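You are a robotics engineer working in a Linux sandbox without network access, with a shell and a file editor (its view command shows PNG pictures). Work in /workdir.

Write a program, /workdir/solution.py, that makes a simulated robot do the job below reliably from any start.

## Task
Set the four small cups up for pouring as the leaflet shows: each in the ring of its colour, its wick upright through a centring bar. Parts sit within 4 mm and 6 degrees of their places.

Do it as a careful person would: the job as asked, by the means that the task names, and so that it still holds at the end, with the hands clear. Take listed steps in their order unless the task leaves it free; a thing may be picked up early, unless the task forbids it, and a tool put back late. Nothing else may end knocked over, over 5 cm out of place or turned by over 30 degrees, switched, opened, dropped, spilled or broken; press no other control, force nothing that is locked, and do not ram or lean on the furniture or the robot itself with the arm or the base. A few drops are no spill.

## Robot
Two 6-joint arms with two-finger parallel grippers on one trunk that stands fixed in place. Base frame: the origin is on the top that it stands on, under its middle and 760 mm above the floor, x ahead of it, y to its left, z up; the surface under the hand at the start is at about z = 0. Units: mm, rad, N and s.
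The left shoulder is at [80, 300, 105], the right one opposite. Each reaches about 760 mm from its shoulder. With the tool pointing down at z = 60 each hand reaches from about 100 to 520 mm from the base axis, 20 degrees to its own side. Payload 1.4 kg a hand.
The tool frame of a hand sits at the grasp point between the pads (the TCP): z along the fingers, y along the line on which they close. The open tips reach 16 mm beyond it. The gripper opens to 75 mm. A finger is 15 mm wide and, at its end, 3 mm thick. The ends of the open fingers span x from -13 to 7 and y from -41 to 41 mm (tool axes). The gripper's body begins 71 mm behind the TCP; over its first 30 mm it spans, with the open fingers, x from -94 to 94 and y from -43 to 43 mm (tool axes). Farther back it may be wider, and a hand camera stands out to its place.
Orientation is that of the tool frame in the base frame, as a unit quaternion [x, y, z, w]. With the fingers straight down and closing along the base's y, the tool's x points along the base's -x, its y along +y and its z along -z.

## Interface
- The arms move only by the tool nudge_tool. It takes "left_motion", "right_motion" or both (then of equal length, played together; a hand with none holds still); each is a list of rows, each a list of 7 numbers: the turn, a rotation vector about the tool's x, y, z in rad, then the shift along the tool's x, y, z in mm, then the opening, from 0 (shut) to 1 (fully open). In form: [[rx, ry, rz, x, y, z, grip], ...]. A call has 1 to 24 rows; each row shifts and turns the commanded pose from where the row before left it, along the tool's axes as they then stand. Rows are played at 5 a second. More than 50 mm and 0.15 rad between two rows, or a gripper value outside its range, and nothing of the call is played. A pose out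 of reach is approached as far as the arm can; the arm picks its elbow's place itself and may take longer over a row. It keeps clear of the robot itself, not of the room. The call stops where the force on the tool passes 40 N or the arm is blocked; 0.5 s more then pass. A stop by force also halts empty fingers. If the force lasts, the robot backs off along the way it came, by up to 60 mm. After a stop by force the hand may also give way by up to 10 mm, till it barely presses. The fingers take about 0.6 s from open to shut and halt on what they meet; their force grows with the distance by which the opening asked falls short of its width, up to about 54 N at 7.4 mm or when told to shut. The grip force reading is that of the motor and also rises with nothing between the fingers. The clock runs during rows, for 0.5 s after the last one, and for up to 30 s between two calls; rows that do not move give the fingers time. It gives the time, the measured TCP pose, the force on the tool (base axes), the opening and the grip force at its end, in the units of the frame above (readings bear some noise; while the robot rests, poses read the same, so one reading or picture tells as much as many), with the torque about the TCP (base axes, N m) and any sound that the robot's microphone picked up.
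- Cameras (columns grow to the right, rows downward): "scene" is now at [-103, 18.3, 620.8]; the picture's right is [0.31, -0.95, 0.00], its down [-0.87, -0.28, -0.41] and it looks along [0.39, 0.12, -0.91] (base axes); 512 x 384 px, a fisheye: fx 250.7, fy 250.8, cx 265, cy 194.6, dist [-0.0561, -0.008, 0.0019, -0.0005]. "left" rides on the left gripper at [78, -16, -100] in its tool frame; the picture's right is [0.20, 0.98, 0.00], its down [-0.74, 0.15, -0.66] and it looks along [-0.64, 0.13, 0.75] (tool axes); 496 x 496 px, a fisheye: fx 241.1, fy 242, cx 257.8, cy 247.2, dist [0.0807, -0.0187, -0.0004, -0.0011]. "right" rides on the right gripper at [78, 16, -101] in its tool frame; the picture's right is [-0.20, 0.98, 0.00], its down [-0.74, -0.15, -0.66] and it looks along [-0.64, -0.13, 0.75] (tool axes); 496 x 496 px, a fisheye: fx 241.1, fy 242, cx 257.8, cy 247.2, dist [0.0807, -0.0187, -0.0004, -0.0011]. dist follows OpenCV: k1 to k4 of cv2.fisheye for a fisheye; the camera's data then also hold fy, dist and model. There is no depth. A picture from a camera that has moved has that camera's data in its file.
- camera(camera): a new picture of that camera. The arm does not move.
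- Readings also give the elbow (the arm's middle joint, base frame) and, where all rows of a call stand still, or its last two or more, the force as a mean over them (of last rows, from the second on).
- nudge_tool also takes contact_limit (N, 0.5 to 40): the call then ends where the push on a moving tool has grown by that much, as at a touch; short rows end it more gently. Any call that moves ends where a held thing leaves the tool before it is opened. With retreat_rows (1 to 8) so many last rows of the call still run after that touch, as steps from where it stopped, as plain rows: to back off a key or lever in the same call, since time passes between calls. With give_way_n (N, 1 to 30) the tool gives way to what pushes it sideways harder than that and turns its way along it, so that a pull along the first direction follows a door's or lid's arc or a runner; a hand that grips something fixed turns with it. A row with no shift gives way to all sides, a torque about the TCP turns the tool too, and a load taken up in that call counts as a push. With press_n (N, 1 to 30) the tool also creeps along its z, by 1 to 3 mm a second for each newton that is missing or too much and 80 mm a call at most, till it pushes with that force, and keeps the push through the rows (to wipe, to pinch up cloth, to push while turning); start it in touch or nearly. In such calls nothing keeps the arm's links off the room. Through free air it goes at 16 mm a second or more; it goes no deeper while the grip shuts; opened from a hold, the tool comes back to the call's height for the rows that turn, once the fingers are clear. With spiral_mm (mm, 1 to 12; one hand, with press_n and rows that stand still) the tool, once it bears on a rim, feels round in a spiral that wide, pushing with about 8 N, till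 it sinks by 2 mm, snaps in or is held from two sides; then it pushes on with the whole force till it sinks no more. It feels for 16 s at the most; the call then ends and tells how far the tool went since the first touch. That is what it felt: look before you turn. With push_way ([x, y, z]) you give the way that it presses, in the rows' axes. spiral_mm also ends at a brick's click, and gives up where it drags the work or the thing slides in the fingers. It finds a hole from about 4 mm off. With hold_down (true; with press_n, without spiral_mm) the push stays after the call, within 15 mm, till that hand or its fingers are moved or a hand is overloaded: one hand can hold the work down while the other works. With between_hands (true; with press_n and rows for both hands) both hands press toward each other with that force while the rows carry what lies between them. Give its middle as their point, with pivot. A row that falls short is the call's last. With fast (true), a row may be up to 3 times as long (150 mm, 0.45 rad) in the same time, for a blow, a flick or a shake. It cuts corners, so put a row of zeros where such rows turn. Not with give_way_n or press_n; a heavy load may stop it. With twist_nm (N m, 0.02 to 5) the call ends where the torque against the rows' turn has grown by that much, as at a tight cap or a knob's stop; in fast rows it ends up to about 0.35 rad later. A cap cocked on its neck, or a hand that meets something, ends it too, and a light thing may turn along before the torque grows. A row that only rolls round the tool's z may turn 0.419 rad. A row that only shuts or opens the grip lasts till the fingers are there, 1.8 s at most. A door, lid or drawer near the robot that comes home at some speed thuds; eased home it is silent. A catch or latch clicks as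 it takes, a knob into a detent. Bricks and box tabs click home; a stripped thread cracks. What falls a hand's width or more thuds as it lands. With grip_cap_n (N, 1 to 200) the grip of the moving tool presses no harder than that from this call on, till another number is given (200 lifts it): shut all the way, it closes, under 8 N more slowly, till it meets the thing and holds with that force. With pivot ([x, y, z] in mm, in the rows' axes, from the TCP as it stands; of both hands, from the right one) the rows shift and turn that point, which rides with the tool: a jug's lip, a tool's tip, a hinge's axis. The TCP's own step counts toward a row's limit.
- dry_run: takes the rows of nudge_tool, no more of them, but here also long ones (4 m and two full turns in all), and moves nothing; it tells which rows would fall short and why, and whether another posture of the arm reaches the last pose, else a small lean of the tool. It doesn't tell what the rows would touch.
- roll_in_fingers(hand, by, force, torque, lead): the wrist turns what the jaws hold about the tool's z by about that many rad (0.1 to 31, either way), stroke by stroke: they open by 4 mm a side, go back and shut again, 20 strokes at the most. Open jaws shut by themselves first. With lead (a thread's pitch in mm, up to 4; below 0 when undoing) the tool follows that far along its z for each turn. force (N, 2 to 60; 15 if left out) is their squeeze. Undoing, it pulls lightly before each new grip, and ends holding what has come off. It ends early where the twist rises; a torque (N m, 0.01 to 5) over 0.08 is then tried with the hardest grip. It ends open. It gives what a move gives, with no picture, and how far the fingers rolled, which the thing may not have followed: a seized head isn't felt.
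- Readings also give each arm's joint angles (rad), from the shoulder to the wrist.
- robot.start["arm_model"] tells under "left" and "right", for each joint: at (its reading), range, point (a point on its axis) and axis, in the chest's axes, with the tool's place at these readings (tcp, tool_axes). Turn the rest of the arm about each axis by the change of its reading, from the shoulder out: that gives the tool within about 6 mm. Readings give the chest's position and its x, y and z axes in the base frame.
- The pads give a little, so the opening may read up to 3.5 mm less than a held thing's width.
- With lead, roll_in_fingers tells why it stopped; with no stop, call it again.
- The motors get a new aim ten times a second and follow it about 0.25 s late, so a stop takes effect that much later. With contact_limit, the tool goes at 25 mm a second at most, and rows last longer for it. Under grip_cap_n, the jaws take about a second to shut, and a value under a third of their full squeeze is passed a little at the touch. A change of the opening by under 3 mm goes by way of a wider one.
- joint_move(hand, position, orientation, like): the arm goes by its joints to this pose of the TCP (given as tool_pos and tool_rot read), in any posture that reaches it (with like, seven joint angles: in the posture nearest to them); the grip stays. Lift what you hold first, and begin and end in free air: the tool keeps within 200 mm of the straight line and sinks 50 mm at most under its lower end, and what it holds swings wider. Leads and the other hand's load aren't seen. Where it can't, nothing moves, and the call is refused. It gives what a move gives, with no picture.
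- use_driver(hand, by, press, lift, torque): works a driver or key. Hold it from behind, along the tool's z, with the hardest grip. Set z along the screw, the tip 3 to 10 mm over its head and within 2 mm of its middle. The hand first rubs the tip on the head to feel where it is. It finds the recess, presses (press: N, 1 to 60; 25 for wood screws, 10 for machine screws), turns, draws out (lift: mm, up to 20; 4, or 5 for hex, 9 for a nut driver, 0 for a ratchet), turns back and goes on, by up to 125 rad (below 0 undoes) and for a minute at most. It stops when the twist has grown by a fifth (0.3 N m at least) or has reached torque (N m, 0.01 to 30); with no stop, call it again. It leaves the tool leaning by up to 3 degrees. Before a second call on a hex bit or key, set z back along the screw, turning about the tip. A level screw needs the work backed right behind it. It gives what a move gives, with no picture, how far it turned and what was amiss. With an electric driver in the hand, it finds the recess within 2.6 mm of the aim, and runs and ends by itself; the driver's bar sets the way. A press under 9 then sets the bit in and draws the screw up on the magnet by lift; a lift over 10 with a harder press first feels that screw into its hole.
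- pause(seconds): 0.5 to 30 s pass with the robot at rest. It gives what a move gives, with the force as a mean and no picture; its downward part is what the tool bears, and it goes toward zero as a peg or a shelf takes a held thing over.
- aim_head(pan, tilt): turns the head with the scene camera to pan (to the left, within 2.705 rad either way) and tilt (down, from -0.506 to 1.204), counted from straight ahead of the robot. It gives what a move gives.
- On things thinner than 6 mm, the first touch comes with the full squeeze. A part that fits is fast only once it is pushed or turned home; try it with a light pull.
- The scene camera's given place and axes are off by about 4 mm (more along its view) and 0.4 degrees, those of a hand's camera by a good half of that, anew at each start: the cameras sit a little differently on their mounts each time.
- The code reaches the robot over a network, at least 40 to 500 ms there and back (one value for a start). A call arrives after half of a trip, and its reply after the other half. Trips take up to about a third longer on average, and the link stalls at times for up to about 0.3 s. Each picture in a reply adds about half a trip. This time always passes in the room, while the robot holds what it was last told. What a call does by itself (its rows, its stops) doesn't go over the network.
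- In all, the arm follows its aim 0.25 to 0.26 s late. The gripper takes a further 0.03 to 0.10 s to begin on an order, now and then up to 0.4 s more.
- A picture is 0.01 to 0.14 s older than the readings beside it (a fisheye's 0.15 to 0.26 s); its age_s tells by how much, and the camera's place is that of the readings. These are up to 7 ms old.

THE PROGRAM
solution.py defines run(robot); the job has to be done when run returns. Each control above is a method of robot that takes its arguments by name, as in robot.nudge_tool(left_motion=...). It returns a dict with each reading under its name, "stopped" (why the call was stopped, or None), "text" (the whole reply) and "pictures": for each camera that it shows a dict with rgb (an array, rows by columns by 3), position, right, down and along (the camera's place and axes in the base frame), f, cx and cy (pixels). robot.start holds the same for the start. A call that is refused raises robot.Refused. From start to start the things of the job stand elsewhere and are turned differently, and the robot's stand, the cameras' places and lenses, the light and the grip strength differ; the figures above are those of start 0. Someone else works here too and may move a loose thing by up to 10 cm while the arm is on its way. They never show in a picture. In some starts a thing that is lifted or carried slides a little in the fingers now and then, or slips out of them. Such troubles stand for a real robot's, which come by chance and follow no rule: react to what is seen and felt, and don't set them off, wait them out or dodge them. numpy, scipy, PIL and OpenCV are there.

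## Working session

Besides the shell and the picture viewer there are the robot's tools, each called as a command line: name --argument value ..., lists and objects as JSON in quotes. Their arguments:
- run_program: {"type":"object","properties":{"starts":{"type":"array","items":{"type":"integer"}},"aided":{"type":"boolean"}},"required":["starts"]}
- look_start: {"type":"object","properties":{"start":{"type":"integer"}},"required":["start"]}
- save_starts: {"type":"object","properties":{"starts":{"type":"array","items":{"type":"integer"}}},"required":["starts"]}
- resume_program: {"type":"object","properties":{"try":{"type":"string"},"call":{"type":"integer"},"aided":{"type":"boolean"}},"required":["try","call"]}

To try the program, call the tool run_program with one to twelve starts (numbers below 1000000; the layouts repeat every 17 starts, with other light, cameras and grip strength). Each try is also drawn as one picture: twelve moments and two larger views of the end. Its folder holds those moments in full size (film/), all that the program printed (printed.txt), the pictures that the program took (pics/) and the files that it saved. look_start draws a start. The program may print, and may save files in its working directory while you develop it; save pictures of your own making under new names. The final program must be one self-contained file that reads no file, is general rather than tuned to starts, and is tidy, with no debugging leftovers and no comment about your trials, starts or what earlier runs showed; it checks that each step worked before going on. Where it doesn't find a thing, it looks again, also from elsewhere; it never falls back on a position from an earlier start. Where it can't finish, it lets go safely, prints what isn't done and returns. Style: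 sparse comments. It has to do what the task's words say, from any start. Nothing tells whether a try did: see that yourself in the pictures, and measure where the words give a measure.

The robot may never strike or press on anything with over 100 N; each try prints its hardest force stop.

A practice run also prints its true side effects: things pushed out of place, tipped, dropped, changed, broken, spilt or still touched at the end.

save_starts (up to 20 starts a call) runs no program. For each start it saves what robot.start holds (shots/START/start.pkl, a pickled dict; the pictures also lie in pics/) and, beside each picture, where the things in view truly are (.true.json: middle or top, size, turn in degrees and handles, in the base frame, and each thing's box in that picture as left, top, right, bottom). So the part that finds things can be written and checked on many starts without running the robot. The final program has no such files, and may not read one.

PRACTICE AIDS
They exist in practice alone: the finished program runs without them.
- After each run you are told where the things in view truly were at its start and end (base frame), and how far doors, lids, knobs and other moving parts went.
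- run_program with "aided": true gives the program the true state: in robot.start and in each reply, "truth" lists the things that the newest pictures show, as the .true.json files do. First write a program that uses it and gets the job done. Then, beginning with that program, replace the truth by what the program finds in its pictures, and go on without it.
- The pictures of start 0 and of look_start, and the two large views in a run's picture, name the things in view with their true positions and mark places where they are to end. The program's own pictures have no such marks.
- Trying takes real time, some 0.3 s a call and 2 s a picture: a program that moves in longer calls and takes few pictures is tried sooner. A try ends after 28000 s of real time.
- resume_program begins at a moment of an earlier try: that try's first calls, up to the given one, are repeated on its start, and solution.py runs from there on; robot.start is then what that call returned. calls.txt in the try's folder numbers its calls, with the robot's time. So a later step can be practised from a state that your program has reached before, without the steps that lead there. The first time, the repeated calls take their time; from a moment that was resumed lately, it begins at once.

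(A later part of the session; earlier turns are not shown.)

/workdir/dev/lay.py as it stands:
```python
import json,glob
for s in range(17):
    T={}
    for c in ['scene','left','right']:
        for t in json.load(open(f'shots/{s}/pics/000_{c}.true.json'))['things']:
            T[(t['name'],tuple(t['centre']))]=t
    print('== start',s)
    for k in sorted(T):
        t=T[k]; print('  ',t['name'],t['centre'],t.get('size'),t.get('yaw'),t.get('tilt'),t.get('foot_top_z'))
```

```bash
cd /workdir && cat src/d_arm.py; cat dev/util.py dev/m7.py
```

```text
# ---------------------------------------------------------------- arms

class Setback(Exception):
    """A step did not work; the job goes on from what the cameras show."""


class Arm:
    """An arm whose readings are corrected by a calibration and whose commands run ahead of its friction."""

    def __init__(self, robot, hand):
        self.robot, self.hand = robot, hand
        self.chain = Chain(robot.start, hand)
        self.mount = MOUNTS[hand]
        self.errors = np.array([np.zeros(6), np.zeros(6), GIVE])
        self.lead = LEAD.copy()
        self.opening = FULL
        self.read(robot.start)
        self.command = self.reading

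    def read(self, reply):
        self.reading = np.array(reply[self.hand + "_joint angles"])[JOINTS]
        self.width = reply[self.hand + "_width"]

    def bend(self, q, errors=None):
        """True joint angles minus the motors' ones: an offset and a sag under the hand's weight."""
        offset, sag, _ = self.errors if errors is None else errors
        T, points, axes = self.chain.links(q)
        lever = dot(np.cross(apply(T, [-30, 0, -110])[..., None, :] - points, -Z), axes) / 400
        return offset + sag * lever

    def motors_for(self, q):
        return q - self.bend(q - self.bend(q))

    @property
    def motors(self):
        return self.reading + self.errors[2] * (self.command - self.reading)

    @property
    def joints(self):
        return self.motors + self.bend(self.motors)

    @property
    def tool(self):
        return self.chain.forward(self.joints)

    def solve(self, T):
        """Joint angles for tool poses, and how far they stay from the limits and from a stretched elbow."""
        q = self.chain.inverse(T)
        margin = np.minimum(self.chain.margin(q - self.errors[0]) - 0.04, self.chain.margin(q))
        return q, np.minimum(margin, np.nan_to_num(q[..., 2]) - 0.42)

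    def outline(self):
        """Convex parts that cover the whole arm."""
        T, points, _ = self.chain.links(self.joints)
        points[0] = self.chain.base
        ball = 52 * unit(box((-1, -1, -1), (1, 1, 1), 1))
        links = [np.vstack([a + ball, b + ball]) for a, b in zip(points, points[1:])]
        return links + [apply(T, P) for P in hand_parts(self.hand, self.width)]

    def play(self, rows, **options):
        for first in range(0, len(rows), 24):
            reply = self.robot.nudge_tool(**{self.hand + "_motion": rows[first:first + 24]}, **options)
            self.read(reply)
            if reply["stopped"]:
                self.command = self.reading
                raise Setback(f"the {self.hand} arm stopped: {reply['stopped']}")

    def grip(self, *openings, **options):
        self.opening = openings[-1]
        self.play([[0] * 6 + [float(opening / FULL)] for opening in openings], **options)

    def spaced(self, path, step):
        """Joint angles along a path, about step mm apart and closer at its ends."""
        T = self.chain.forward(path)
        lengths = np.maximum(np.linalg.norm(np.diff(T[:, :3, 3], axis=0), axis=1),
                             330 * np.abs(np.diff(path, axis=0)).max(1))
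        way = np.r_[0, np.cumsum(lengths + 1e-6)]
        t = np.linspace(0, 1, int(np.ceil(way[-1] / step)) + 1)
        t = 0.4 * t + 0.6 * t * t * (3 - 2 * t)
        return np.stack([np.interp(t * way[-1], way, column) for column in path.T], 1)

    def move(self, *legs, opening=None, learn=True):
        """Follows legs, each true joint angles and a step in mm a row, slowing between them."""
        at, lead, commands = self.motors, self.command - self.motors, [self.command]
        for path, step in legs:
            aims = self.spaced(np.vstack([at, self.motors_for(np.atleast_2d(path))]), step)
            moving = np.ptp(aims, axis=0) > 0.0012
            lead = np.clip(lead, *0.6 * self.lead)
            for i, way in enumerate(np.diff(aims, axis=0) * moving):
                lead = np.select([way < 0, way > 0], self.lead, lead)
                commands += [at + np.clip(lead, *0.8 * self.lead)] * (i == 0) + [aims[i + 1] + lead]
            travel, at = at - aims[0], aims[-1]
        self.opening = self.opening if opening is None else opening
        self.command = commands[-1]
        self.play(self.rows(commands + commands[-1:]))
        if learn:
            felt = np.clip(self.command - self.motors, *1.8 * LEAD)
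            self.lead += 0.6 * (felt - self.lead) * [way < 0, way > 0]

    def rows(self, commands):
        rows = []
        for a, b in zip(commands, commands[1:]):
            for parts in range(1, 9):
                T = self.chain.forward(np.linspace(a, b, parts + 1))
                D = inv(T[:-1]) @ T[1:]
                steps = np.c_[rotvec(D), D[:, :3, 3], np.full(parts, self.opening / FULL)]
                if np.linalg.norm(steps[:, :3], axis=1).max() < 0.147 and np.linalg.norm(steps[:, 3:6], axis=1).max() < 49:
                    break
            rows += steps.tolist()
        return rows

    def line(self, target):
        """Joint angles on the straight way to a tool pose."""
        T = self.tool
        t = np.linspace(0, 1, 7)[1:, None]
        way = pose(t * rotvec(target @ inv(T))) @ pose(rotvec(T))
        way[:, :3, 3] = T[:3, 3] + t * (target - T)[:3, 3]
        q, margin = self.solve(way)
        if margin.min() < -0.04:
            raise Setback(f"out of the {self.hand} arm's reach")
        return q

    def miss(self, target, point):
        return apply(self.tool, point) - apply(target, point)

    def aim(self, target, point, tolerance, tries=3):
        """Small moves until a point of the tool is where the target pose puts it."""
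        for _ in range(tries):
            if np.linalg.norm(self.miss(target, point) * [1, 1, 0.6]) < tolerance:
                return
            self.move((self.line(target), 8))

    def rise(self, T, heights, way=Z):
        """Joint angles above a tool pose; the tool leans outward where it must. Cut where reach ends."""
        leans = np.arange(0, 56, 1.5)
        side = np.cross(unit((T[:3, 3] - self.chain.base) * [1, 1, 0]), Z)
        q, margin = self.solve(shift(heights[:, None, None] * way) @ about(T[:3, 3], turn(side, leans)) @ T)
        path, lean = [], 0
        for options, fits in zip(q, margin > np.minimum(heights / 600 - 0.02, 0.05)[:, None]):
            if not fits[lean:].any():
                break
            lean += np.argmax(fits[lean:])
            path.append(options[lean])
        return np.reshape(path, (-1, 6))

    def look(self):
        view = View(self.robot.camera(camera=self.hand)["pictures"][self.hand], self.tool @ self.mount)
        return view, view.without([apply(self.tool, P) for P in hand_parts(self.hand, self.width)[:4]], 3)


def calibrate(arms, shots, jig):
    """Fits both arms' errors and the jig's pose to pictures of the jig.

    shots holds for each arm: readings, commands, and the jig's fit in the camera's frame with its whitening.
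    """
    spread = np.r_[[0.04] * 6, 0.001, 0.015, 0.015, 0.035, 0.015, 0.005, 0.1, [0.04] * 3, 0.08, 0.08, [0.005] * 3, [0.6] * 3]

    def unpack(x):
        fitted = []
        for arm, v in zip(arms, x[3:].reshape(len(arms), -1) * spread):
            fitted.append((arm.errors + v[:18].reshape(3, 6), about(12 * Z, pose(v[18:21], v[21:])) @ arm.mount))
        return shift([6 * x[0], 6 * x[1], 0]) @ jig @ turn(Z, 2 * x[2]), fitted

    def residuals(x):
        T, fitted = unpack(x)
        parts = [x]
        for arm, (errors, mount), own in zip(arms, fitted, shots):
            reading, command, seen, whiten = map(np.array, zip(*own))
            q = reading + errors[2] * (command - reading)
            miss = inv(T) @ arm.chain.forward(q + arm.bend(q, errors)) @ mount @ seen
            parts.append((whiten @ np.c_[miss[:, :3, 3], rotvec(miss)][..., None]).ravel())
        return np.concatenate(parts)

    result = least_squares(residuals, np.zeros(3 + len(arms) * len(spread)), loss="soft_l1", f_scale=3)
    jig, fitted = unpack(result.x)
    for arm, (errors, mount) in zip(arms, fitted):
        arm.errors, arm.mount = errors, mount
    return jig
from lib import *
import lib,pickle,glob,time,sys
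from m7 import mont
np.set_printoptions(precision=2,suppress=True,linewidth=200)
def camT(p): return from_axes([p['right'],p['down'],p['along']],p['position'])
def toolT(r,h): return pose(Rotation.from_quat(r[h+'_tool_rot']).as_rotvec(),r[h+'_tool_pos'])
def handview(p,r,h,T=None,width=None):
    v=View(p,camT(p)); t=toolT(r,h)
    v=v.without([apply(t,P) for P in hand_parts(h,r[h+'_width'] if width is None else width)[:4]],4)
    if T is not None: v.T=T
    return v
def draw(view,things,sc=2,im=None,found=False):
    if im is None: im=cv2.resize(np.uint8(np.clip(view.rgb*(0.6+0.4*view.open[...,None]),0,255)),None,fx=sc,fy=sc,interpolation=cv2.INTER_CUBIC)
    for th,T in things:
        for P,al,out,cue,w in th.edges(apply(inv(T),view.eye)):
            if not len(P): continue
            for u in view.project(apply(T,P)):
                cv2.circle(im,tuple(np.int32(np.round(((u+.5)*sc-.5)*8))),5,(255,0,0),-1,cv2.LINE_AA,3)
    return im
def crop(view,th,T,size=300,pad=1.25):
    uv=view.project(apply(T,th.hull)); c=(uv.min(0)+uv.max(0))/2; r=np.ptp(uv,axis=0).max()/2*pad+4
    s=size/2/r; M=np.array([[s,0,size/2-s*c[0]],[0,s,size/2-s*c[1]]])
    im=cv2.warpAffine(np.uint8(np.clip(view.rgb*(0.7+0.3*view.open[...,None]),0,255)),M,(size,size),flags=cv2.INTER_CUBIC)
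    for P,al,out,cue,w in th.edges(apply(inv(T),view.eye)):
        if not len(P): continue
        for u in view.project(apply(T,P)):
            cv2.circle(im,tuple(np.int32(np.round(((u-c)*s+size/2)*8))),6,(255,0,0),-1,cv2.LINE_AA,3)
    return np.ascontiguousarray(im[::-1,::-1] if view.rgb.shape[0]==496 else im)
def label(im,t,y=12):
    cv2.putText(im,t,(2,y),0,.4,(0,0,0),3);cv2.putText(im,t,(2,y),0,.4,(255,255,0),1);return im
rng=np.random.default_rng(0)
def jig_in(view,T0):
    J=Jig(); x=rng.normal(size=(3000,6))*[20,20,10,2,2,4]
    T,s=climb(J,[view],about(T0[:3,3],pose(np.radians(x[:,3:]),x[:,:3]))@T0,np.array([5,5,5,2,2,2]),rng,keep=20)
    return fit_one(J,[view],T[0],np.array([30,30,30,10,10,10])),s[0]
def true_jig(truth):
    t=[t for t in truth if t['name']=='pouring jig'][0]
    return shift([*t['centre'][:2],28])@turn(Z,t['yaw'])
import pickle,sys,cv2,numpy as np
def mont(ims,cols,out,sc=1):
    ims=[cv2.resize(np.ascontiguousarray(i),None,fx=sc,fy=sc,interpolation=cv2.INTER_CUBIC if sc>1 else cv2.INTER_AREA) for i in ims]
    H=max(i.shape[0] for i in ims);W=max(i.shape[1] for i in ims)
    ims=[cv2.copyMakeBorder(i,0,H-i.shape[0],0,W-i.shape[1],0) for i in ims]
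    while len(ims)%cols: ims.append(ims[0]*0)
    cv2.imwrite(out,np.vstack([np.hstack(ims[i:i+cols]) for i in range(0,len(ims),cols)])[...,::-1])
if __name__=='__main__':
    a=[];b=[]
    for s in (0,4,10,13,16,9):
        L=pickle.load(open(f'runs/007_start{s}/log.pkl','rb'))['log']
        a.append([e for e in L if e['tag']=='scene'][1]['p']['rgb'])
        if s in (4,10): b+=[e['p']['rgb'][::-1,::-1] for e in L if e['tag']=='survey' and 'p' in e]
    mont(a,3,'dev/m.png',1.2); mont(b,4,'dev/m2.png',.9)
```

```bash
cd /workdir && cat solution.py | head -150; python dev/lay.py 2>&1 | head -120
```

```text
import numpy as np, cv2, pickle, json
from scipy.spatial.transform import Rotation as Rot

def rv(v): return Rot.from_rotvec(v).as_matrix()
def unit(v):
    v=np.asarray(v,float); return v/np.linalg.norm(v,axis=-1,keepdims=True)
def pose(R,p):
    T=np.eye(4); T[:3,:3]=R; T[:3,3]=p; return T
def read_pose(r,h): return pose(Rot.from_quat(r[h+'_tool_rot']).as_matrix(), r[h+'_tool_pos'])
DOWN=np.diag([-1.,1,-1])
def tool_R(yaw,pitch=0,roll=0):
    return rv([0,0,np.radians(yaw)])@rv([0,-np.radians(pitch),0])@DOWN@rv([0,0,np.radians(roll)])
class Kin:
    def __init__(s,start,h):
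        m=start['arm_model'][h]; k=[0,1,3,4,5,6]
        c=np.array(start['chest position'],float)
        s.at=np.array(m['at'])[k]; s.rng=np.array(m['range'])[k]
        s.pt=np.array(m['point'])[k]+c; s.ax=unit(np.array(m['axis'])[k])
        U,_,V=np.linalg.svd(np.array(m['tool_axes']).T)
        s.T0=pose(U@V,np.array(m['tcp'])+c)
    def fk(s,q,jac=False):
        T=np.eye(4); P=[];A=[]
        for i in range(6):
            P.append(T[:3,:3]@s.pt[i]+T[:3,3]); A.append(T[:3,:3]@s.ax[i])
            R=cv2.Rodrigues(s.ax[i]*(q[i]-s.at[i]))[0]
            T=T@pose(R,s.pt[i]-R@s.pt[i])
        T=T@s.T0
        if not jac: return T
        P=np.array(P);A=np.array(A)
        return T,np.vstack([np.cross(A,T[:3,3]-P).T,A.T]),P
    def ik(s,T,q0=None):
        q=np.array(s.at if q0 is None else q0,float)
        for it in range(60):
            F,J,_=s.fk(q,True)
            e=np.r_[T[:3,3]-F[:3,3],200*cv2.Rodrigues(T[:3,:3]@F[:3,:3].T)[0].ravel()]
            if np.linalg.norm(e)<0.02: break
            J[3:]*=200
            d=np.linalg.solve(J.T@J+25*np.eye(6),J.T@e)
            q+=d*min(1,0.4/np.abs(d).max())
        m=np.min(np.r_[q-s.rng[:,0],s.rng[:,1]-q])
        return q,(m if np.linalg.norm(e)<0.5 else -9)
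def cam_T(p): 
    U,_,V=np.linalg.svd(np.array([p['right'],p['down'],p['along']]).T)
    return pose(U@V,p['position'])
def project(p,X,T=None):
    T=cam_T(p) if T is None else T
    c=(np.asarray(X,float)-T[:3,3])@T[:3,:3]
    r=np.hypot(c[...,0],c[...,1])+1e-9; t=np.arctan2(r,c[...,2]); k=p['dist']; t2=t*t
    d=t*(1+t2*(k[0]+t2*(k[1]+t2*(k[2]+t2*k[3]))))/r
    return np.stack([p['cx']+p['f']*d*c[...,0],p['cy']+p['fy']*d*c[...,1]],-1)
def rays(p,uv,T=None):
    T=cam_T(p) if T is None else T
    uv=np.asarray(uv,float); x=(uv[...,0]-p['cx'])/p['f']; y=(uv[...,1]-p['cy'])/p['fy']
    d=np.hypot(x,y)+1e-9; t=d.copy(); k=p['dist']
    for _ in range(10):
        t2=t*t; t=d/(1+t2*(k[0]+t2*(k[1]+t2*(k[2]+t2*k[3]))))
    s=np.sin(t)/d
    return np.stack([x*s,y*s,np.cos(t)],-1)@T[:3,:3].T
def on_z(p,uv,z,T=None):
    T=cam_T(p) if T is None else T
    r=rays(p,uv,T); return T[:3,3]+r*((z-T[2,3])/r[...,2])[...,None]
def ortho(p,z,x0,x1,y0,y1,res,T=None):
    xs=np.arange(x1,x0,-res); ys=np.arange(y1,y0,-res)
    X,Y=np.meshgrid(xs,ys,indexing='ij')
    uv=project(p,np.stack([X,Y,X*0+z],-1),T).astype(np.float32)
    return cv2.remap(p['rgb'],uv[...,0],uv[...,1],cv2.INTER_CUBIC)
np.set_printoptions(precision=2,suppress=True,linewidth=200)
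class Arm:
    def __init__(s,robot,h,log):
        s.r=robot;s.h=h;s.K=Kin(robot.start,h);s.log=log;s.read(robot.start);s.qc=s.q.copy();s.g=1.
        s.up=np.array([9,20,20,25,16,20])*1e-3; s.dn=-np.array([9,30,24,30,16,20])*1e-3
    def read(s,r): s.q=np.array(r[s.h+'_joint angles'])[[0,1,3,4,5,6]]
    def play(s,Q,tag,hold=1,**kw):
        rows=[];A=s.K.fk(s.qc);qp=s.qc
        for q in Q:
            B=s.K.fk(q);D=np.linalg.inv(A)@B
            n=int(np.ceil(max(1e-3,np.linalg.norm(D[:3,3])/44,Rot.from_matrix(D[:3,:3]).magnitude()/.135)))
            for i in range(n):
                B=s.K.fk(qp+(q-qp)*(i+1)/n);D=np.linalg.inv(A)@B;A=B
                rows.append([*map(float,Rot.from_matrix(D[:3,:3]).as_rotvec()),*map(float,D[:3,3]),s.g])
            qp=q
        rows+=[[0]*6+[s.g]]*hold;q0=s.q
        for i in range(0,len(rows),24):
            r=s.r.nudge_tool(**{s.h+'_motion':rows[i:i+24]},**kw)
            if r['stopped'] or 'short' in r['text']: print(tag,r['stopped'],[l for l in r['text'].split('\n') if 'short' in l])
        s.qc=Q[-1].copy();s.read(r);s.log.append(dict(h=s.h,tag=tag,q=s.q,qc=s.qc,Q=Q,q0=q0,r=r))
    def go(s,qt,tag,step=.1):
        d=qt-s.q;sg=np.where(abs(d)>.001,np.sign(d),0);off=np.where(sg>0,s.up,np.where(sg<0,s.dn,np.clip(s.qc-s.q,.7*s.dn,.7*s.up)))
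        n=int(np.ceil(abs(d).max()/step+1e-6));q0=s.q
        s.play([s.q+off*.8]+[s.q+d*(i+1)/n+off for i in range(n)],tag)
        s.log[-1]['qt']=qt
        m=s.q-q0;e=s.qc-s.q
        s.up=np.where((m>.002)&(sg>0),.3*s.up+.7*e,s.up);s.dn=np.where((m<-.002)&(sg<0),.3*s.dn+.7*e,s.dn)
    def pic(s):
        p=s.r.camera(camera=s.h);s.log[-1]['p']=p['pictures'][s.h];s.log[-1]['truth']=p.get('truth')
def run(robot):
    log=[];rng=np.random.default_rng(1)
    jig=[t for t in robot.start['truth'] if t['name']=='pouring jig'][0]; c=np.array(jig['centre'])
    A={h:Arm(robot,h,log) for h in ('left','right')}
    def scene():
        p=robot.camera(camera='scene');log.append(dict(h='scene',tag='scene',p=p['pictures']['scene'],truth=p['truth'],qs={h:A[h].q for h in A}))
    def polar(h,az,r,z,pit,roll=0):
        sy=300 if h=='left' else -300;a=np.radians(az)
        return A[h].K.ik(pose(tool_R(az,pit,roll),[60+r*np.cos(a),sy+r*np.sin(a),z]))[0]
    robot.aim_head(pan=0,tilt=1.0);scene()
    for h,sg in (('left',1),('right',-1)):
        a=A[h]
        for az in (-40,0,45,90):
            a.go(polar(h,sg*az,230,190,12),'survey');a.pic()
    scene()
    h='left' if c[1]>0 else 'right';a=A[h];sy=300 if h=='left' else -300
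    az=np.degrees(np.arctan2(c[1]-sy,c[0]-60));r=np.hypot(c[1]-sy,c[0]-60)
    a.go(polar(h,az,r,190,15),'via');a.go(polar(h,az,r+10,135,10),'via');scene()
    sg=np.array([1,-1,1,-1,1,1]);q=a.qc.copy()
    for k in [30,45,30,15,5,-5,-15,-22,-30,-38,-45,-30,-15,0,10,18,26,34,45]:
        a.play([q+sg*k*1e-3*np.array([.7,1,1,1,1,1.2])],'sweep');a.pic()
    a.g=.5
    for i in range(4):
        qt=polar(h,az+rng.normal()*2,r+rng.normal()*10,135,10)
        for k in range(3): a.go(qt,'servo%d'%k,.03)
        a.pic();a.g=[.25,0,.75,1][i]
    pickle.dump(dict(start=robot.start,log=log),open('log.pkl','wb'))
== start 0
   casting cup board [309.0, 345.0, 5.0] [200.0, 260.0, 9.0] -96.0 0 [0.0, 9.0]
   left hot plate heat dial [523.0, -395.0, 43.0] None None None None
   pouring jig [256.0, 93.0, 14.0] [190.0, 190.0, 28.0] -91.0 0 [0.0, 28.0]
   short waxed wick [220.0, -198.0, 52.0] [20.0, 20.0, 86.0] -90.0 0 [9.0, 95.0]
   short waxed wick [280.0, -198.0, 52.0] [20.0, 20.0, 86.0] -90.0 0 [9.0, 95.0]
   short waxed wick [340.0, -198.0, 52.0] [20.0, 20.0, 86.0] -90.0 0 [9.0, 95.0]
   short waxed wick [400.0, -198.0, 52.0] [20.0, 20.0, 86.0] -90.0 0 [9.0, 95.0]
   small casting cup [201.0, 283.0, 40.0] [59.0, 59.0, 62.0] 160.0 0 [9.0, 71.0]
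   small casting cup [207.0, 380.0, 40.0] [59.0, 59.0, 62.0] 94.0 0 [9.0, 71.0]
   small casting cup [322.0, 265.0, 40.0] [59.0, 59.0, 62.0] -161.0 0 [9.0, 71.0]
   small casting cup [477.0, 359.0, 35.0] [59.0, 59.0, 62.0] -140.0 57 [-17.0, 86.0]
   steel wax pitcher [413.0, -426.0, 48.0] [134.0, 86.0, 95.0] 60.0 0 [0.0, 95.0]
   wick centring bar [197.0, -121.0, 15.0] [76.0, 16.0, 11.0] -139.0 0 [9.0, 20.0]
   wick centring bar [340.0, -70.0, 15.0] [76.0, 16.0, 11.0] -179.0 0 [9.0, 20.0]
   wick centring bar [420.0, -135.0, 15.0] [76.0, 16.0, 11.0] 58.0 0 [9.0, 20.0]
   wick centring bar [421.0, 75.0, 6.0] [76.0, 16.0, 11.0] 63.0 0 [0.0, 11.0]
== start 1
   casting cup board [307.0, 186.0, 5.0] [200.0, 260.0, 9.0] -91.0 0 [0.0, 9.0]
   craft stick [382.0, 415.0, 1.0] [113.0, 10.0, 2.0] -66.0 0 [0.0, 2.0]
   pouring jig [269.0, -35.0, 14.0] [190.0, 190.0, 28.0] -86.0 0 [0.0, 28.0]
   short waxed wick [220.0, -348.0, 52.0] [20.0, 20.0, 86.0] -90.0 0 [9.0, 95.0]
   short waxed wick [280.0, -348.0, 52.0] [20.0, 20.0, 86.0] -90.0 0 [9.0, 95.0]
   short waxed wick [340.0, -348.0, 52.0] [20.0, 20.0, 86.0] -90.0 0 [9.0, 95.0]
   short waxed wick [400.0, -348.0, 52.0] [20.0, 20.0, 86.0] -90.0 0 [9.0, 95.0]
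   small casting cup [212.0, 140.0, 40.0] [59.0, 59.0, 62.0] -133.0 0 [9.0, 71.0]
   small casting cup [270.0, 252.0, 40.0] [59.0, 59.0, 62.0] -50.0 0 [9.0, 71.0]
   small casting cup [403.0, 147.0, 40.0] [59.0, 59.0, 62.0] 24.0 0 [9.0, 71.0]
   small casting cup [424.0, 269.0, 40.0] [59.0, 59.0, 62.0] 34.0 0 [9.0, 71.0]
   wick bar board [310.0, -290.0, 5.0] [200.0, 260.0, 9.0] -90.0 0 [0.0, 9.0]
   wick centring bar [126.0, -182.0, 6.0] [76.0, 16.0, 11.0] 84.0 0 [0.0, 11.0]
   wick centring bar [280.0, -250.0, 15.0] [76.0, 16.0, 11.0] -95.0 0 [9.0, 20.0]
   wick centring bar [387.0, -382.0, 15.0] [76.0, 16.0, 11.0] 4.0 0 [9.0, 20.0]
   wick centring bar [487.0, -350.0, 6.0] [76.0, 16.0, 11.0] 40.0 0 [0.0, 11.0]
== start 2
   casting cup board [296.0, 377.0, 5.0] [200.0, 260.0, 9.0] -87.0 0 [0.0, 9.0]
   left hot plate heat dial [523.0, -395.0, 43.0] None None None None
   pouring jig [237.0, 119.0, 14.0] [190.0, 190.0, 28.0] -96.0 0 [0.0, 28.0]
   short waxed wick [220.0, -198.0, 52.0] [20.0, 20.0, 86.0] -90.0 0 [9.0, 95.0]
   short waxed wick [280.0, -198.0, 52.0] [20.0, 20.0, 86.0] -90.0 0 [9.0, 95.0]
   short waxed wick [340.0, -198.0, 52.0] [20.0, 20.0, 86.0] -90.0 0 [9.0, 95.0]
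   short waxed wick [400.0, -198.0, 52.0] [20.0, 20.0, 86.0] -90.0 0 [9.0, 95.0]
   small casting cup [173.0, 321.0, 40.0] [59.0, 59.0, 62.0] -33.0 0 [9.0, 71.0]
   small casting cup [193.0, 444.0, 40.0] [59.0, 59.0, 62.0] 110.0 0 [9.0, 71.0]
   small casting cup [329.0, 369.0, 40.0] [59.0, 59.0, 62.0] -50.0 0 [9.0, 71.0]
   small casting cup [474.0, 455.0, 25.0] [59.0, 59.0, 62.0] -85.0 83 [-20.0, 71.0]
   steel wax pitcher [413.0, -426.0, 48.0] [134.0, 86.0, 95.0] 60.0 0 [0.0, 95.0]
   wick centring bar [65.0, -103.0, 6.0] [76.0, 16.0, 11.0] 67.0 0 [0.0, 11.0]
   wick centring bar [202.0, -79.0, 15.0] [76.0, 16.0, 11.0] 18.0 0 [9.0, 20.0]
   wick centring bar [430.0, -141.0, 15.0] [76.0, 16.0, 11.0] -21.0 0 [9.0, 20.0]
   wick centring bar [506.0, -221.0, 6.0] [76.0, 16.0, 11.0] -24.0 0 [0.0, 11.0]
== start 3
   casting cup board [305.0, 378.0, 5.0] [200.0, 260.0, 9.0] -92.0 0 [0.0, 9.0]
   left hot plate heat dial [523.0, -395.0, 43.0] None None None None
   pouring jig [274.0, 117.0, 14.0] [190.0, 190.0, 28.0] -92.0 0 [0.0, 28.0]
   short waxed wick [232.0, -180.0, 52.0] [20.0, 20.0, 86.0] -88.0 0 [9.0, 95.0]
   short waxed wick [292.0, -178.0, 52.0] [20.0, 20.0, 86.0] -88.0 0 [9.0, 95.0]
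   short waxed wick [352.0, -176.0, 52.0] [20.0, 20.0, 86.0] -88.0 0 [9.0, 95.0]
   short waxed wick [412.0, -175.0, 52.0] [20.0, 20.0, 86.0] -88.0 0 [9.0, 95.0]
   small casting cup [183.0, 464.0, 40.0] [59.0, 59.0, 62.0] -157.0 0 [9.0, 71.0]
   small casting cup [334.0, 411.0, 40.0] [59.0, 59.0, 62.0] -110.0 0 [9.0, 71.0]
   small casting cup [382.0, 301.0, 40.0] [59.0, 59.0, 62.0] 169.0 0 [9.0, 71.0]
   small casting cup [491.0, 379.0, 25.0] [59.0, 59.0, 62.0] -26.0 83 [-10.0, 60.0]
   steel wax pitcher [413.0, -426.0, 48.0] [134.0, 86.0, 95.0] 60.0 0 [0.0, 95.0]
   wick centring bar [182.0, -124.0, 12.0] [76.0, 16.0, 11.0] -23.0 15 [-3.0, 28.0]
   wick centring bar [373.0, -265.0, 6.0] [76.0, 16.0, 11.0] 45.0 0 [0.0, 11.0]
   wick centring bar [428.0, -108.0, 15.0] [76.0, 16.0, 11.0] 67.0 0 [9.0, 20.0]
   wick centring bar [450.0, -229.0, 11.0] [76.0, 16.0, 11.0] 61.0 15 [-3.0, 26.0]
== start 4
   craft stick [297.0, 291.0, 1.0] [113.0, 10.0, 2.0] -90.0 0 [0.0, 2.0]
   craft stick [312.0, 269.0, 1.0] [113.0, 10.0, 2.0] -88.0 0 [0.0, 2.0]
   craft stick [337.0, 297.0, 1.0] [113.0, 10.0, 2.0] -81.0 0 [0.0, 2.0]
   craft stick [382.0, 265.0, 1.0] [113.0, 10.0, 2.0] -66.0 0 [0.0, 2.0]
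   pouring jig [241.0, -212.0, 14.0] [190.0, 190.0, 28.0] -87.0 0 [0.0, 28.0]
   short waxed wick [220.0, -498.0, 52.0] [20.0, 20.0, 86.0] -90.0 0 [9.0, 95.0]
   short waxed wick [280.0, -498.0, 52.0] [20.0, 20.0, 86.0] -90.0 0 [9.0, 95.0]
   short waxed wick [340.0, -498.0, 52.0] [20.0, 20.0, 86.0] -90.0 0 [9.0, 95.0]
   small casting cup [212.0, 12.0, 40.0] [59.0, 59.0, 62.0] 38.0 0 [9.0, 71.0]
   small casting cup [244.0, 146.0, 40.0] [59.0, 59.0, 62.0] 76.0 0 [9.0, 71.0]
   small casting cup [407.0, 234.0, 26.0] [59.0, 59.0, 62.0] -4.0 85 [-18.0, 70.0]
   small casting cup [459.0, 78.0, 36.0] [59.0, 59.0, 62.0] 29.0 17 [-5.0, 77.0]
   wick centring bar [68.0, -514.0, 6.0] [76.0, 16.0, 11.0] -56.0 0 [0.0, 11.0]
   wick centring bar [174.0, -461.0, 13.0] [76.0, 16.0, 11.0] 4.0 16 [-3.0, 29.0]
   wick centring bar [323.0, -554.0, 8.0] [76.0, 16.0, 11.0] -7.0 90 [0.0, 16.0]
   wick centring bar [494.0, -504.0, 6.0] [76.0, 16.0, 11.0] -55.0 0 [0.0, 11.0]
== start 5
   casting cup board [320.0, 347.0, 5.0] [200.0, 260.0, 9.0] -90.0 0 [0.0, 9.0]
   left hot plate heat dial [523.0, -395.0, 43.0] None None None None
   pouring jig [228.0, 105.0, 14.0] [190.0, 190.0, 28.0] -88.0 0 [0.0, 28.0]
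   short waxed wick [226.0, -218.0, 52.0] [20.0, 20.0, 86.0] -87.0 0 [9.0, 95.0]
   short waxed wick [286.0, -215.0, 52.0] [20.0, 20.0, 86.0] -87.0 0 [9.0, 95.0]
   short waxed wick [345.0, -211.0, 52.0] [20.0, 20.0, 86.0] -87.0 0 [9.0, 95.0]
   short waxed wick [405.0, -208.0, 52.0] [20.0, 20.0, 86.0] -87.0 0 [9.0, 95.0]
   small casting cup [274.0, 270.0, 40.0] [59.0, 59.0, 62.0] -120.0 0 [9.0, 71.0]
   small casting cup [356.0, 357.0, 40.0] [59.0, 59.0, 62.0] -93.0 0 [9.0, 71.0]
   small casting cup [382.0, 434.0, 40.0] [59.0, 59.0, 62.0] 7.0 0 [9.0, 71.0]
   steel wax pitcher [413.0, -426.0, 48.0] [134.0, 86.0, 95.0] 60.0 0 [0.0, 95.0]
   wick bar board [312.0, -155.0, 5.0] [200.0, 260.0, 9.0] -87.0 0 [0.0, 9.0]
   wick centring bar [181.0, -112.0, 15.0] [76.0, 16.0, 11.0] 67.0 0 [9.0, 20.0]
   wick centring bar [294.0, -170.0, 15.0] [76.0, 16.0, 11.0] 11.0 0 [9.0, 20.0]
   wick centring bar [433.0, -75.0, 15.0] [76.0, 16.0, 11.0] -161.0 0 [9.0, 20.0]
   wick centring bar [477.0, -238.0, 6.0] [76.0, 16.0, 11.0] -93.0 0 [0.0, 11.0]
== start 6
   craft stick [297.0, 291.0, 1.0] [113.0, 10.0, 2.0] -90.0 0 [0.0, 2.0]
   craft stick [312.0, 269.0, 1.0] [113.0, 10.0, 2.0] -88.0 0 [0.0, 2.0]
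   craft stick [337.0, 297.0, 1.0] [113.0, 10.0, 2.0] -81.0 0 [0.0, 2.0]
   craft stick [382.0, 265.0, 1.0] [113.0, 10.0, 2.0] -66.0 0 [0.0, 2.0]
   pouring jig [216.0, -165.0, 14.0] [190.0, 190.0, 28.0] -84.0 0 [0.0, 28.0]
   short waxed wick [216.0, -490.0, 52.0] [20.0, 20.0, 86.0] -91.0 0 [9.0, 95.0]
   short waxed wick [276.0, -492.0, 52.0] [20.0, 20.0, 86.0] -91.0 0 [9.0, 95.0]
   short waxed wick [336.0, -493.0, 52.0] [20.0, 20.0, 86.0] -91.0 0 [9.0, 95.0]
   small casting cup [146.0, -7.0, 25.0] [59.0, 59.0, 62.0] -82.0 83 [-9.0, 60.0]
   small casting cup [264.0, 135.0, 40.0] [59.0, 59.0, 62.0] 144.0 0 [9.0, 71.0]
   small casting cup [415.0, 147.0, 40.0] [59.0, 59.0, 62.0] -77.0 0 [9.0, 71.0]
   small casting cup [427.0, 56.0, 40.0] [59.0, 59.0, 62.0] 173.0 0 [9.0, 71.0]
   wick centring bar [27.0, -463.0, 6.0] [76.0, 16.0, 11.0] 101.0 0 [0.0, 11.0]
   wick centring bar [328.0, -412.0, 15.0] [76.0, 16.0, 11.0] -13.0 0 [9.0, 20.0]
   wick centring bar [405.0, -415.0, 15.0] [76.0, 16.0, 11.0] -82.0 0 [9.0, 20.0]
   wick centring bar [510.0, -418.0, 6.0] [76.0, 16.0, 11.0] 153.0 0 [0.0, 11.0]
== start 7
```

View /workdir/dev/ov0.png

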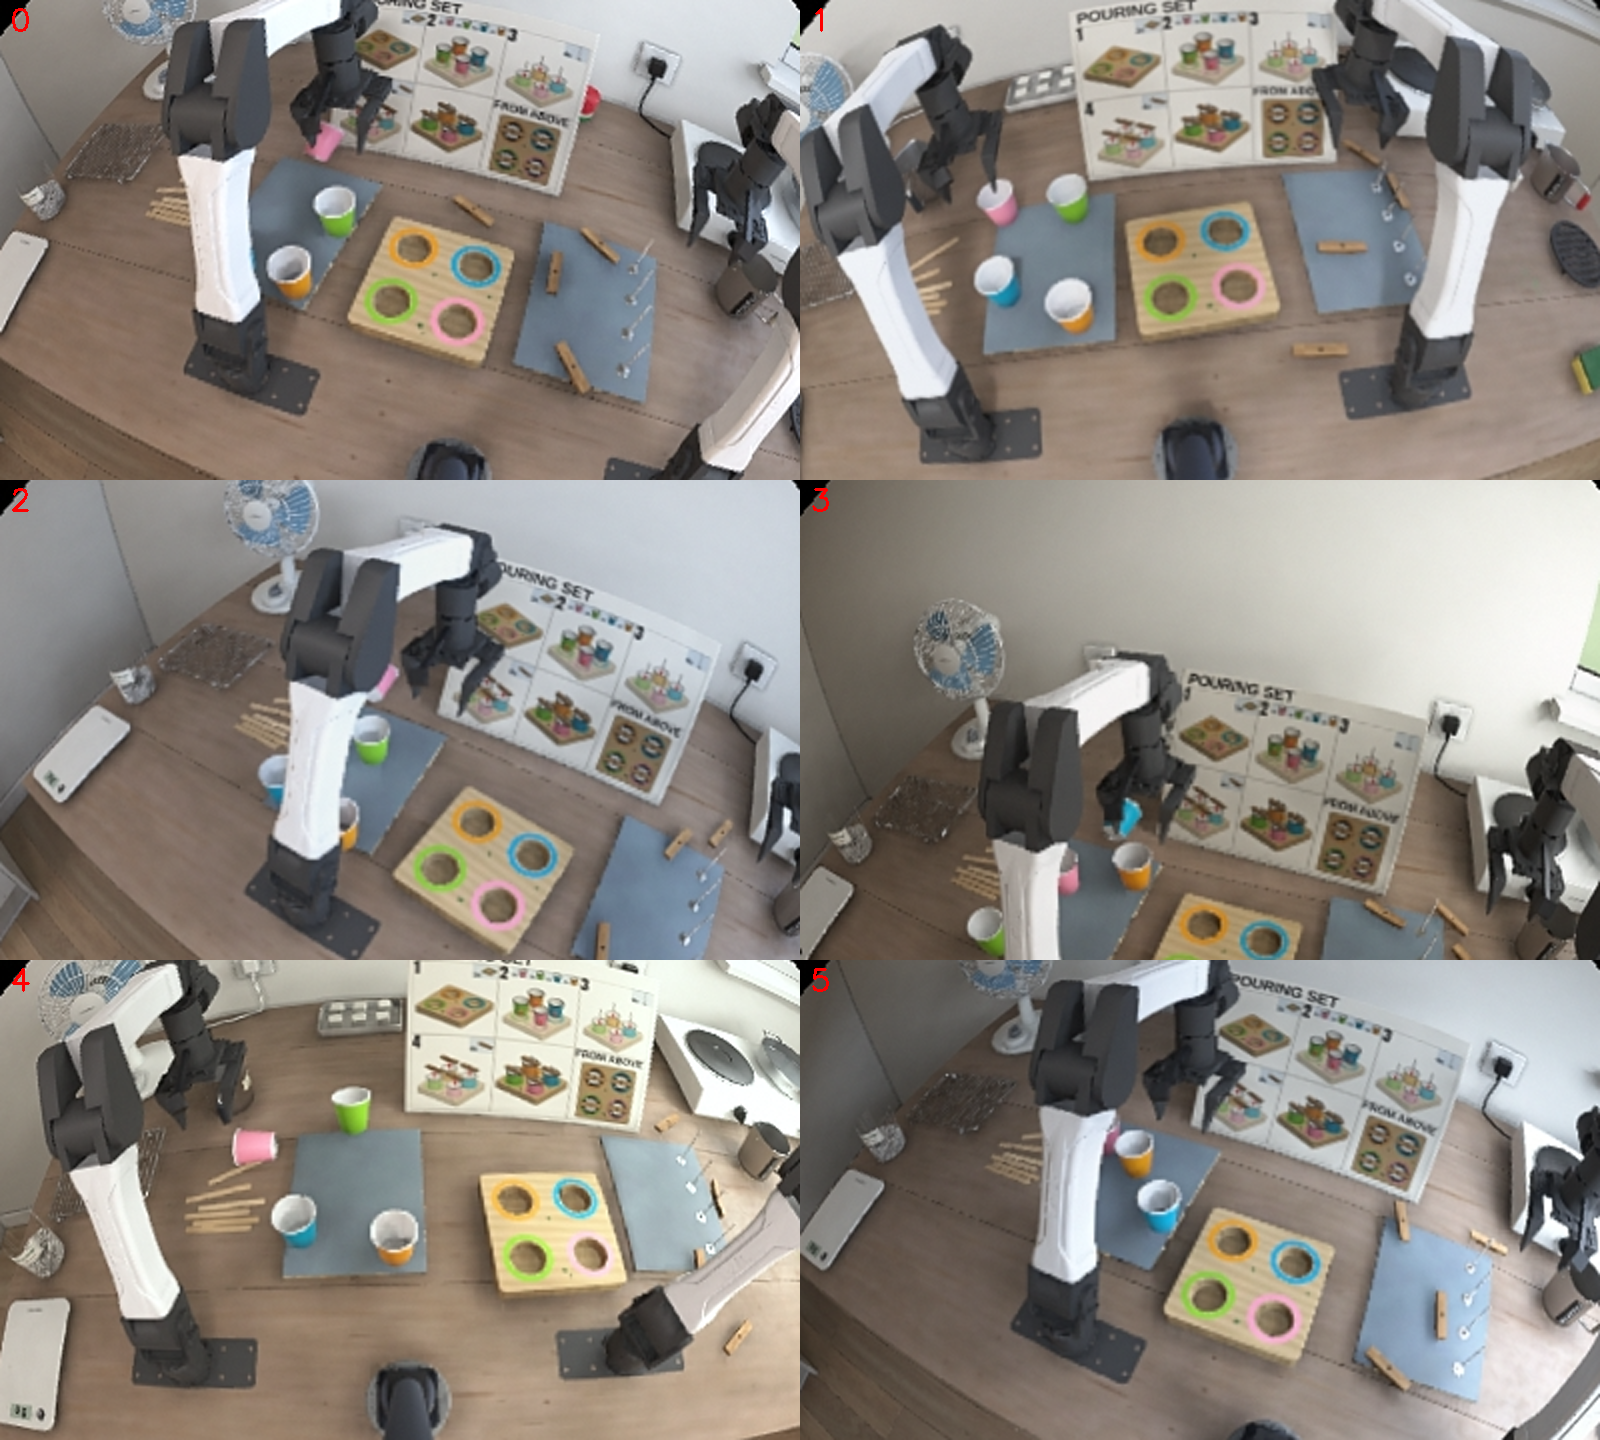

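```bash
cd /workdir && python dev/lay.py 2>&1 | sed -n '120,400p' | grep -v "craft\|dial\|pitcher" | sed 's/\[59.0, 59.0, 62.0\]//; s/\[76.0, 16.0, 11.0\]//; s/\[20.0, 20.0, 86.0\]//; s/\.0//g; s/small casting //; s/short waxed //; s/wick centring //' | awk '/^==/{printf "\n%s:",$0;next}{gsub(/^ +/,"");sub(/\[[^[]*\]$/,"");printf " %s;",$0}'; cat dev/lay.py; ls shots/0 shots/0/pics; python - <<'E'
import json
d=json.load(open('/workdir/shots/0/pics/000_scene.true.json'))
print(json.dumps(d)[:1800])
E
```

```text
== start 7: pouring jig [268, -169, 14] [190, 190, 28] -87 0 ; wick [220, -498, 52]  -90 0 ; wick [280, -498, 52]  -90 0 ; cup [187, 207, 25]  174 83 ; cup [273, 65, 40]  -82 0 ; cup [366, 131, 40]  171 0 ; cup [389, -10, 40]  65 0 ; bar [39, -496, 6]  -46 0 ; bar [177, -420, 14]  -148 18 ; bar [395, -415, 15]  143 0 ; bar [489, -443, 6]  136 0 ;
== start 8: casting cup board [292, 382, 5] [200, 260, 9] -91 0 ; pouring jig [249, 105, 14] [190, 190, 28] -75 0 ; wick [223, -241, 52]  -85 0 ; wick [282, -235, 52]  -85 0 ; wick [342, -230, 52]  -85 0 ; wick [402, -224, 52]  -85 0 ; cup [174, 447, 40]  11 0 ; cup [301, 317, 40]  163 0 ; cup [403, 349, 40]  -13 0 ; cup [408, 443, 40]  -150 0 ; wick bar board [307, -175, 5] [200, 260, 9] -85 0 ; bar [187, -174, 15]  82 0 ; bar [308, -92, 15]  -22 0 ; bar [347, -153, 15]  -158 0 ; bar [468, -269, 6]  46 0 ;
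== start 9: pouring jig [260, -174, 14] [190, 190, 28] -96 0 ; wick [220, -498, 52]  -90 0 ; wick [280, -498, 52]  -90 0 ; cup [172, -9, 40]  -85 0 ; cup [222, 118, 40]  -95 0 ; cup [329, 215, 25]  -156 83 ; cup [380, 42, 40]  -32 0 ; bar [81, -547, 6]  76 0 ; bar [387, -461, 15]  -179 0 ; bar [438, -365, 15]  83 0 ; bar [490, -552, 6]  4 0 ;
== start 10: casting cup board [309, 366, 5] [200, 260, 9] -90 0 ; pouring jig [219, 129, 14] [190, 190, 28] -105 0 ; wick [220, -198, 52]  -90 0 ; wick [280, -198, 52]  -90 0 ; wick [340, -198, 52]  -90 0 ; wick [400, -198, 52]  -90 0 ; cup [241, 461, 40]  21 0 ; cup [252, 347, 40]  101 0 ; cup [393, 298, 40]  2 0 ; cup [426, 456, 40]  15 0 ; bar [189, -130, 15]  175 0 ; bar [306, -127, 15]  -95 0 ; bar [385, -257, 8]  162 6 ; bar [457, -53, 8]  -86 90 ;
== start 11: casting cup board [310, 370, 5] [200, 260, 9] -90 0 ; pouring jig [247, 119, 14] [190, 190, 28] -80 0 ; wick [219, -196, 52]  -87 0 ; wick [278, -193, 52]  -87 0 ; wick [338, -189, 52]  -87 0 ; wick [398, -186, 52]  -87 0 ; cup [193, 421, 40]  127 0 ; cup [267, 293, 40]  -85 0 ; cup [367, 526, 25]  13 84 ; cup [489, 363, 25]  -91 83 ; bar [74, -117, 6]  -88 0 ; bar [273, -95, 15]  -92 0 ; bar [333, -91, 15]  -85 0 ; bar [414, -106, 15]  6 0 ;
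== start 12: casting cup board [311, 344, 5] [200, 260, 9] -90 0 ; pouring jig [238, 94, 14] [190, 190, 28] -77 0 ; wick [220, -198, 52]  -90 0 ; wick [280, -198, 52]  -90 0 ; wick [340, -198, 52]  -90 0 ; wick [400, -198, 52]  -90 0 ; cup [211, 462, 36]  -65 17 ; cup [235, 299, 40]  -63 0 ; cup [384, 388, 40]  28 0 ; cup [403, 279, 40]  174 0 ; bar [190, -135, 15]  64 0 ; bar [421, -68, 15]  -66 0 ; bar [482, -240, 6]  -58 0 ; bar [505, -139, 6]  -168 0 ;
== start 13: casting cup board [310, 370, 5] [200, 260, 9] -90 0 ; pouring jig [223, 109, 14] [190, 190, 28] -116 0 ; wick [220, -198, 52]  -90 0 ; wick [280, -198, 52]  -90 0 ; wick [340, -198, 52]  -90 0 ; wick [400, -198, 52]  -90 0 ; cup [161, 291, 36]  162 17 ; cup [185, 447, 40]  28 0 ; cup [301, 330, 40]  167 0 ; cup [492, 439, 25]  100 83 ; wick bar board [310, -140, 5] [200, 260, 9] -90 0 ; bar [44, -153, 6]  1 0 ; bar [344, -238, 15]  174 0 ; bar [437, -85, 15]  -82 0 ; bar [500, -153, 6]  -121 0 ;
== start 14: casting cup board [307, 364, 5] [200, 260, 9] -89 0 ; pouring jig [230, 107, 14] [190, 190, 28] -106 0 ; wick [221, -187, 52]  -94 0 ; wick [281, -191, 52]  -94 0 ; wick [341, -195, 52]  -94 0 ; wick [401, -198, 52]  -94 0 ; cup [230, 429, 40]  78 0 ; cup [237, 299, 40]  35 0 ; cup [328, 519, 25]  -6 83 ; cup [493, 431, 25]  -87 83 ; bar [43, -122, 6]  82 0 ; bar [263, -83, 15]  142 0 ; bar [437, -97, 15]  148 0 ; bar [490, -224, 6]  -4 0 ;
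== start 15: pouring jig [251, -151, 14] [190, 190, 28] -89 0 ; wick [218, -507, 52]  -89 0 ; wick [278, -505, 52]  -89 0 ; wick [338, -504, 52]  -89 0 ; wick [398, -503, 52]  -89 0 ; cup [143, 1, 25]  85 83 ; cup [143, 96, 25]  -82 83 ; cup [406, 18, 40]  -57 0 ; cup [414, 147, 40]  174 0 ; bar [96, -463, 6]  -167 0 ; bar [356, -393, 15]  48 0 ; bar [391, -258, 6]  -86 0 ; bar [439, -450, 14]  0 18 ;
== start 16: casting cup board [323, 213, 5] [200, 260, 9] -91 0 ; pouring jig [226, -18, 14] [190, 190, 28] -79 0 ; wick [220, -348, 52]  -90 0 ; wick [280, -348, 52]  -90 0 ; wick [340, -348, 52]  -90 0 ; wick [400, -348, 52]  -90 0 ; cup [139, 296, 25]  -94 83 ; cup [140, 161, 25]  -93 83 ; cup [333, 294, 40]  -24 0 ; cup [436, 177, 40]  -95 0 ; wick bar board [310, -290, 5] [200, 260, 9] -90 0 ; bar [170, -249, 11]  -114 20 ; bar [399, -243, 15]  52 0 ; bar [408, -399, 11]  -166 25 ; bar [460, -230, 6]  -92 0 ;import json,glob
for s in range(17):
    T={}
    for c in ['scene','left','right']:
        for t in json.load(open(f'shots/{s}/pics/000_{c}.true.json'))['things']:
            T[(t['name'],tuple(t['centre']))]=t
    print('== start',s)
    for k in sorted(T):
        t=T[k]; print('  ',t['name'],t['centre'],t.get('size'),t.get('yaw'),t.get('tilt'),t.get('foot_top_z'))
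shots/0:
pics
start.pkl

shots/0/pics:
000_left.json
000_left.png
000_left.true.json
000_right.json
000_right.png
000_right.true.json
000_scene.json
000_scene.png
000_scene.true.json
{"time_s": 0.0, "things": [{"name": "pouring jig", "centre": [256.0, 93.0, 14.0], "size": [190.0, 190.0, 28.0], "yaw": -91.0, "tilt": 0, "foot_top_z": [0.0, 28.0], "box": [234, 129, 318, 204]}, {"name": "small casting cup", "centre": [201.0, 283.0, 40.0], "size": [59.0, 59.0, 62.0], "yaw": 160.0, "tilt": 0, "foot_top_z": [9.0, 71.0], "box": [193, 143, 216, 170]}, {"name": "short waxed wick", "centre": [220.0, -198.0, 52.0], "size": [20.0, 20.0, 86.0], "yaw": -90.0, "tilt": 0, "foot_top_z": [9.0, 95.0], "box": [368, 192, 385, 209]}, {"name": "wick centring bar", "centre": [197.0, -121.0, 15.0], "size": [76.0, 16.0, 11.0], "yaw": -139.0, "tilt": 0, "foot_top_z": [9.0, 20.0], "box": [337, 190, 356, 218]}, {"name": "small casting cup", "centre": [207.0, 380.0, 40.0], "size": [59.0, 59.0, 62.0], "yaw": 94.0, "tilt": 0, "foot_top_z": [9.0, 71.0]}, {"name": "short waxed wick", "centre": [280.0, -198.0, 52.0], "size": [20.0, 20.0, 86.0], "yaw": -90.0, "tilt": 0, "foot_top_z": [9.0, 95.0]}, {"name": "wick centring bar", "centre": [340.0, -70.0, 15.0], "size": [76.0, 16.0, 11.0], "yaw": -179.0, "tilt": 0, "foot_top_z": [9.0, 20.0], "box": [333, 145, 342, 169]}, {"name": "small casting cup", "centre": [322.0, 265.0, 40.0], "size": [59.0, 59.0, 62.0], "yaw": -161.0, "tilt": 0, "foot_top_z": [9.0, 71.0], "box": [217, 114, 238, 140]}, {"name": "short waxed wick", "centre": [340.0, -198.0, 52.0], "size": [20.0, 20.0, 86.0], "yaw": -90.0, "tilt": 0, "foot_top_z": [9.0, 95.0]}, {"name": "wick centring bar", "centre": [421.0, 75.0, 6.0], "size": [76.0, 16.0, 11.0], "yaw": 63.0, "tilt": 0, "foot_top_z": [0.0,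 11.0], "box": [287, 117, 307, 134]}, {"name": "small casting cup", "centre": [477.0, 359.0, 35.0], "size": [59.0, 59.0, 62.0], "yaw": -140.0, "tilt": 57, "foot_top_z": [-17.0, 86.0],
```

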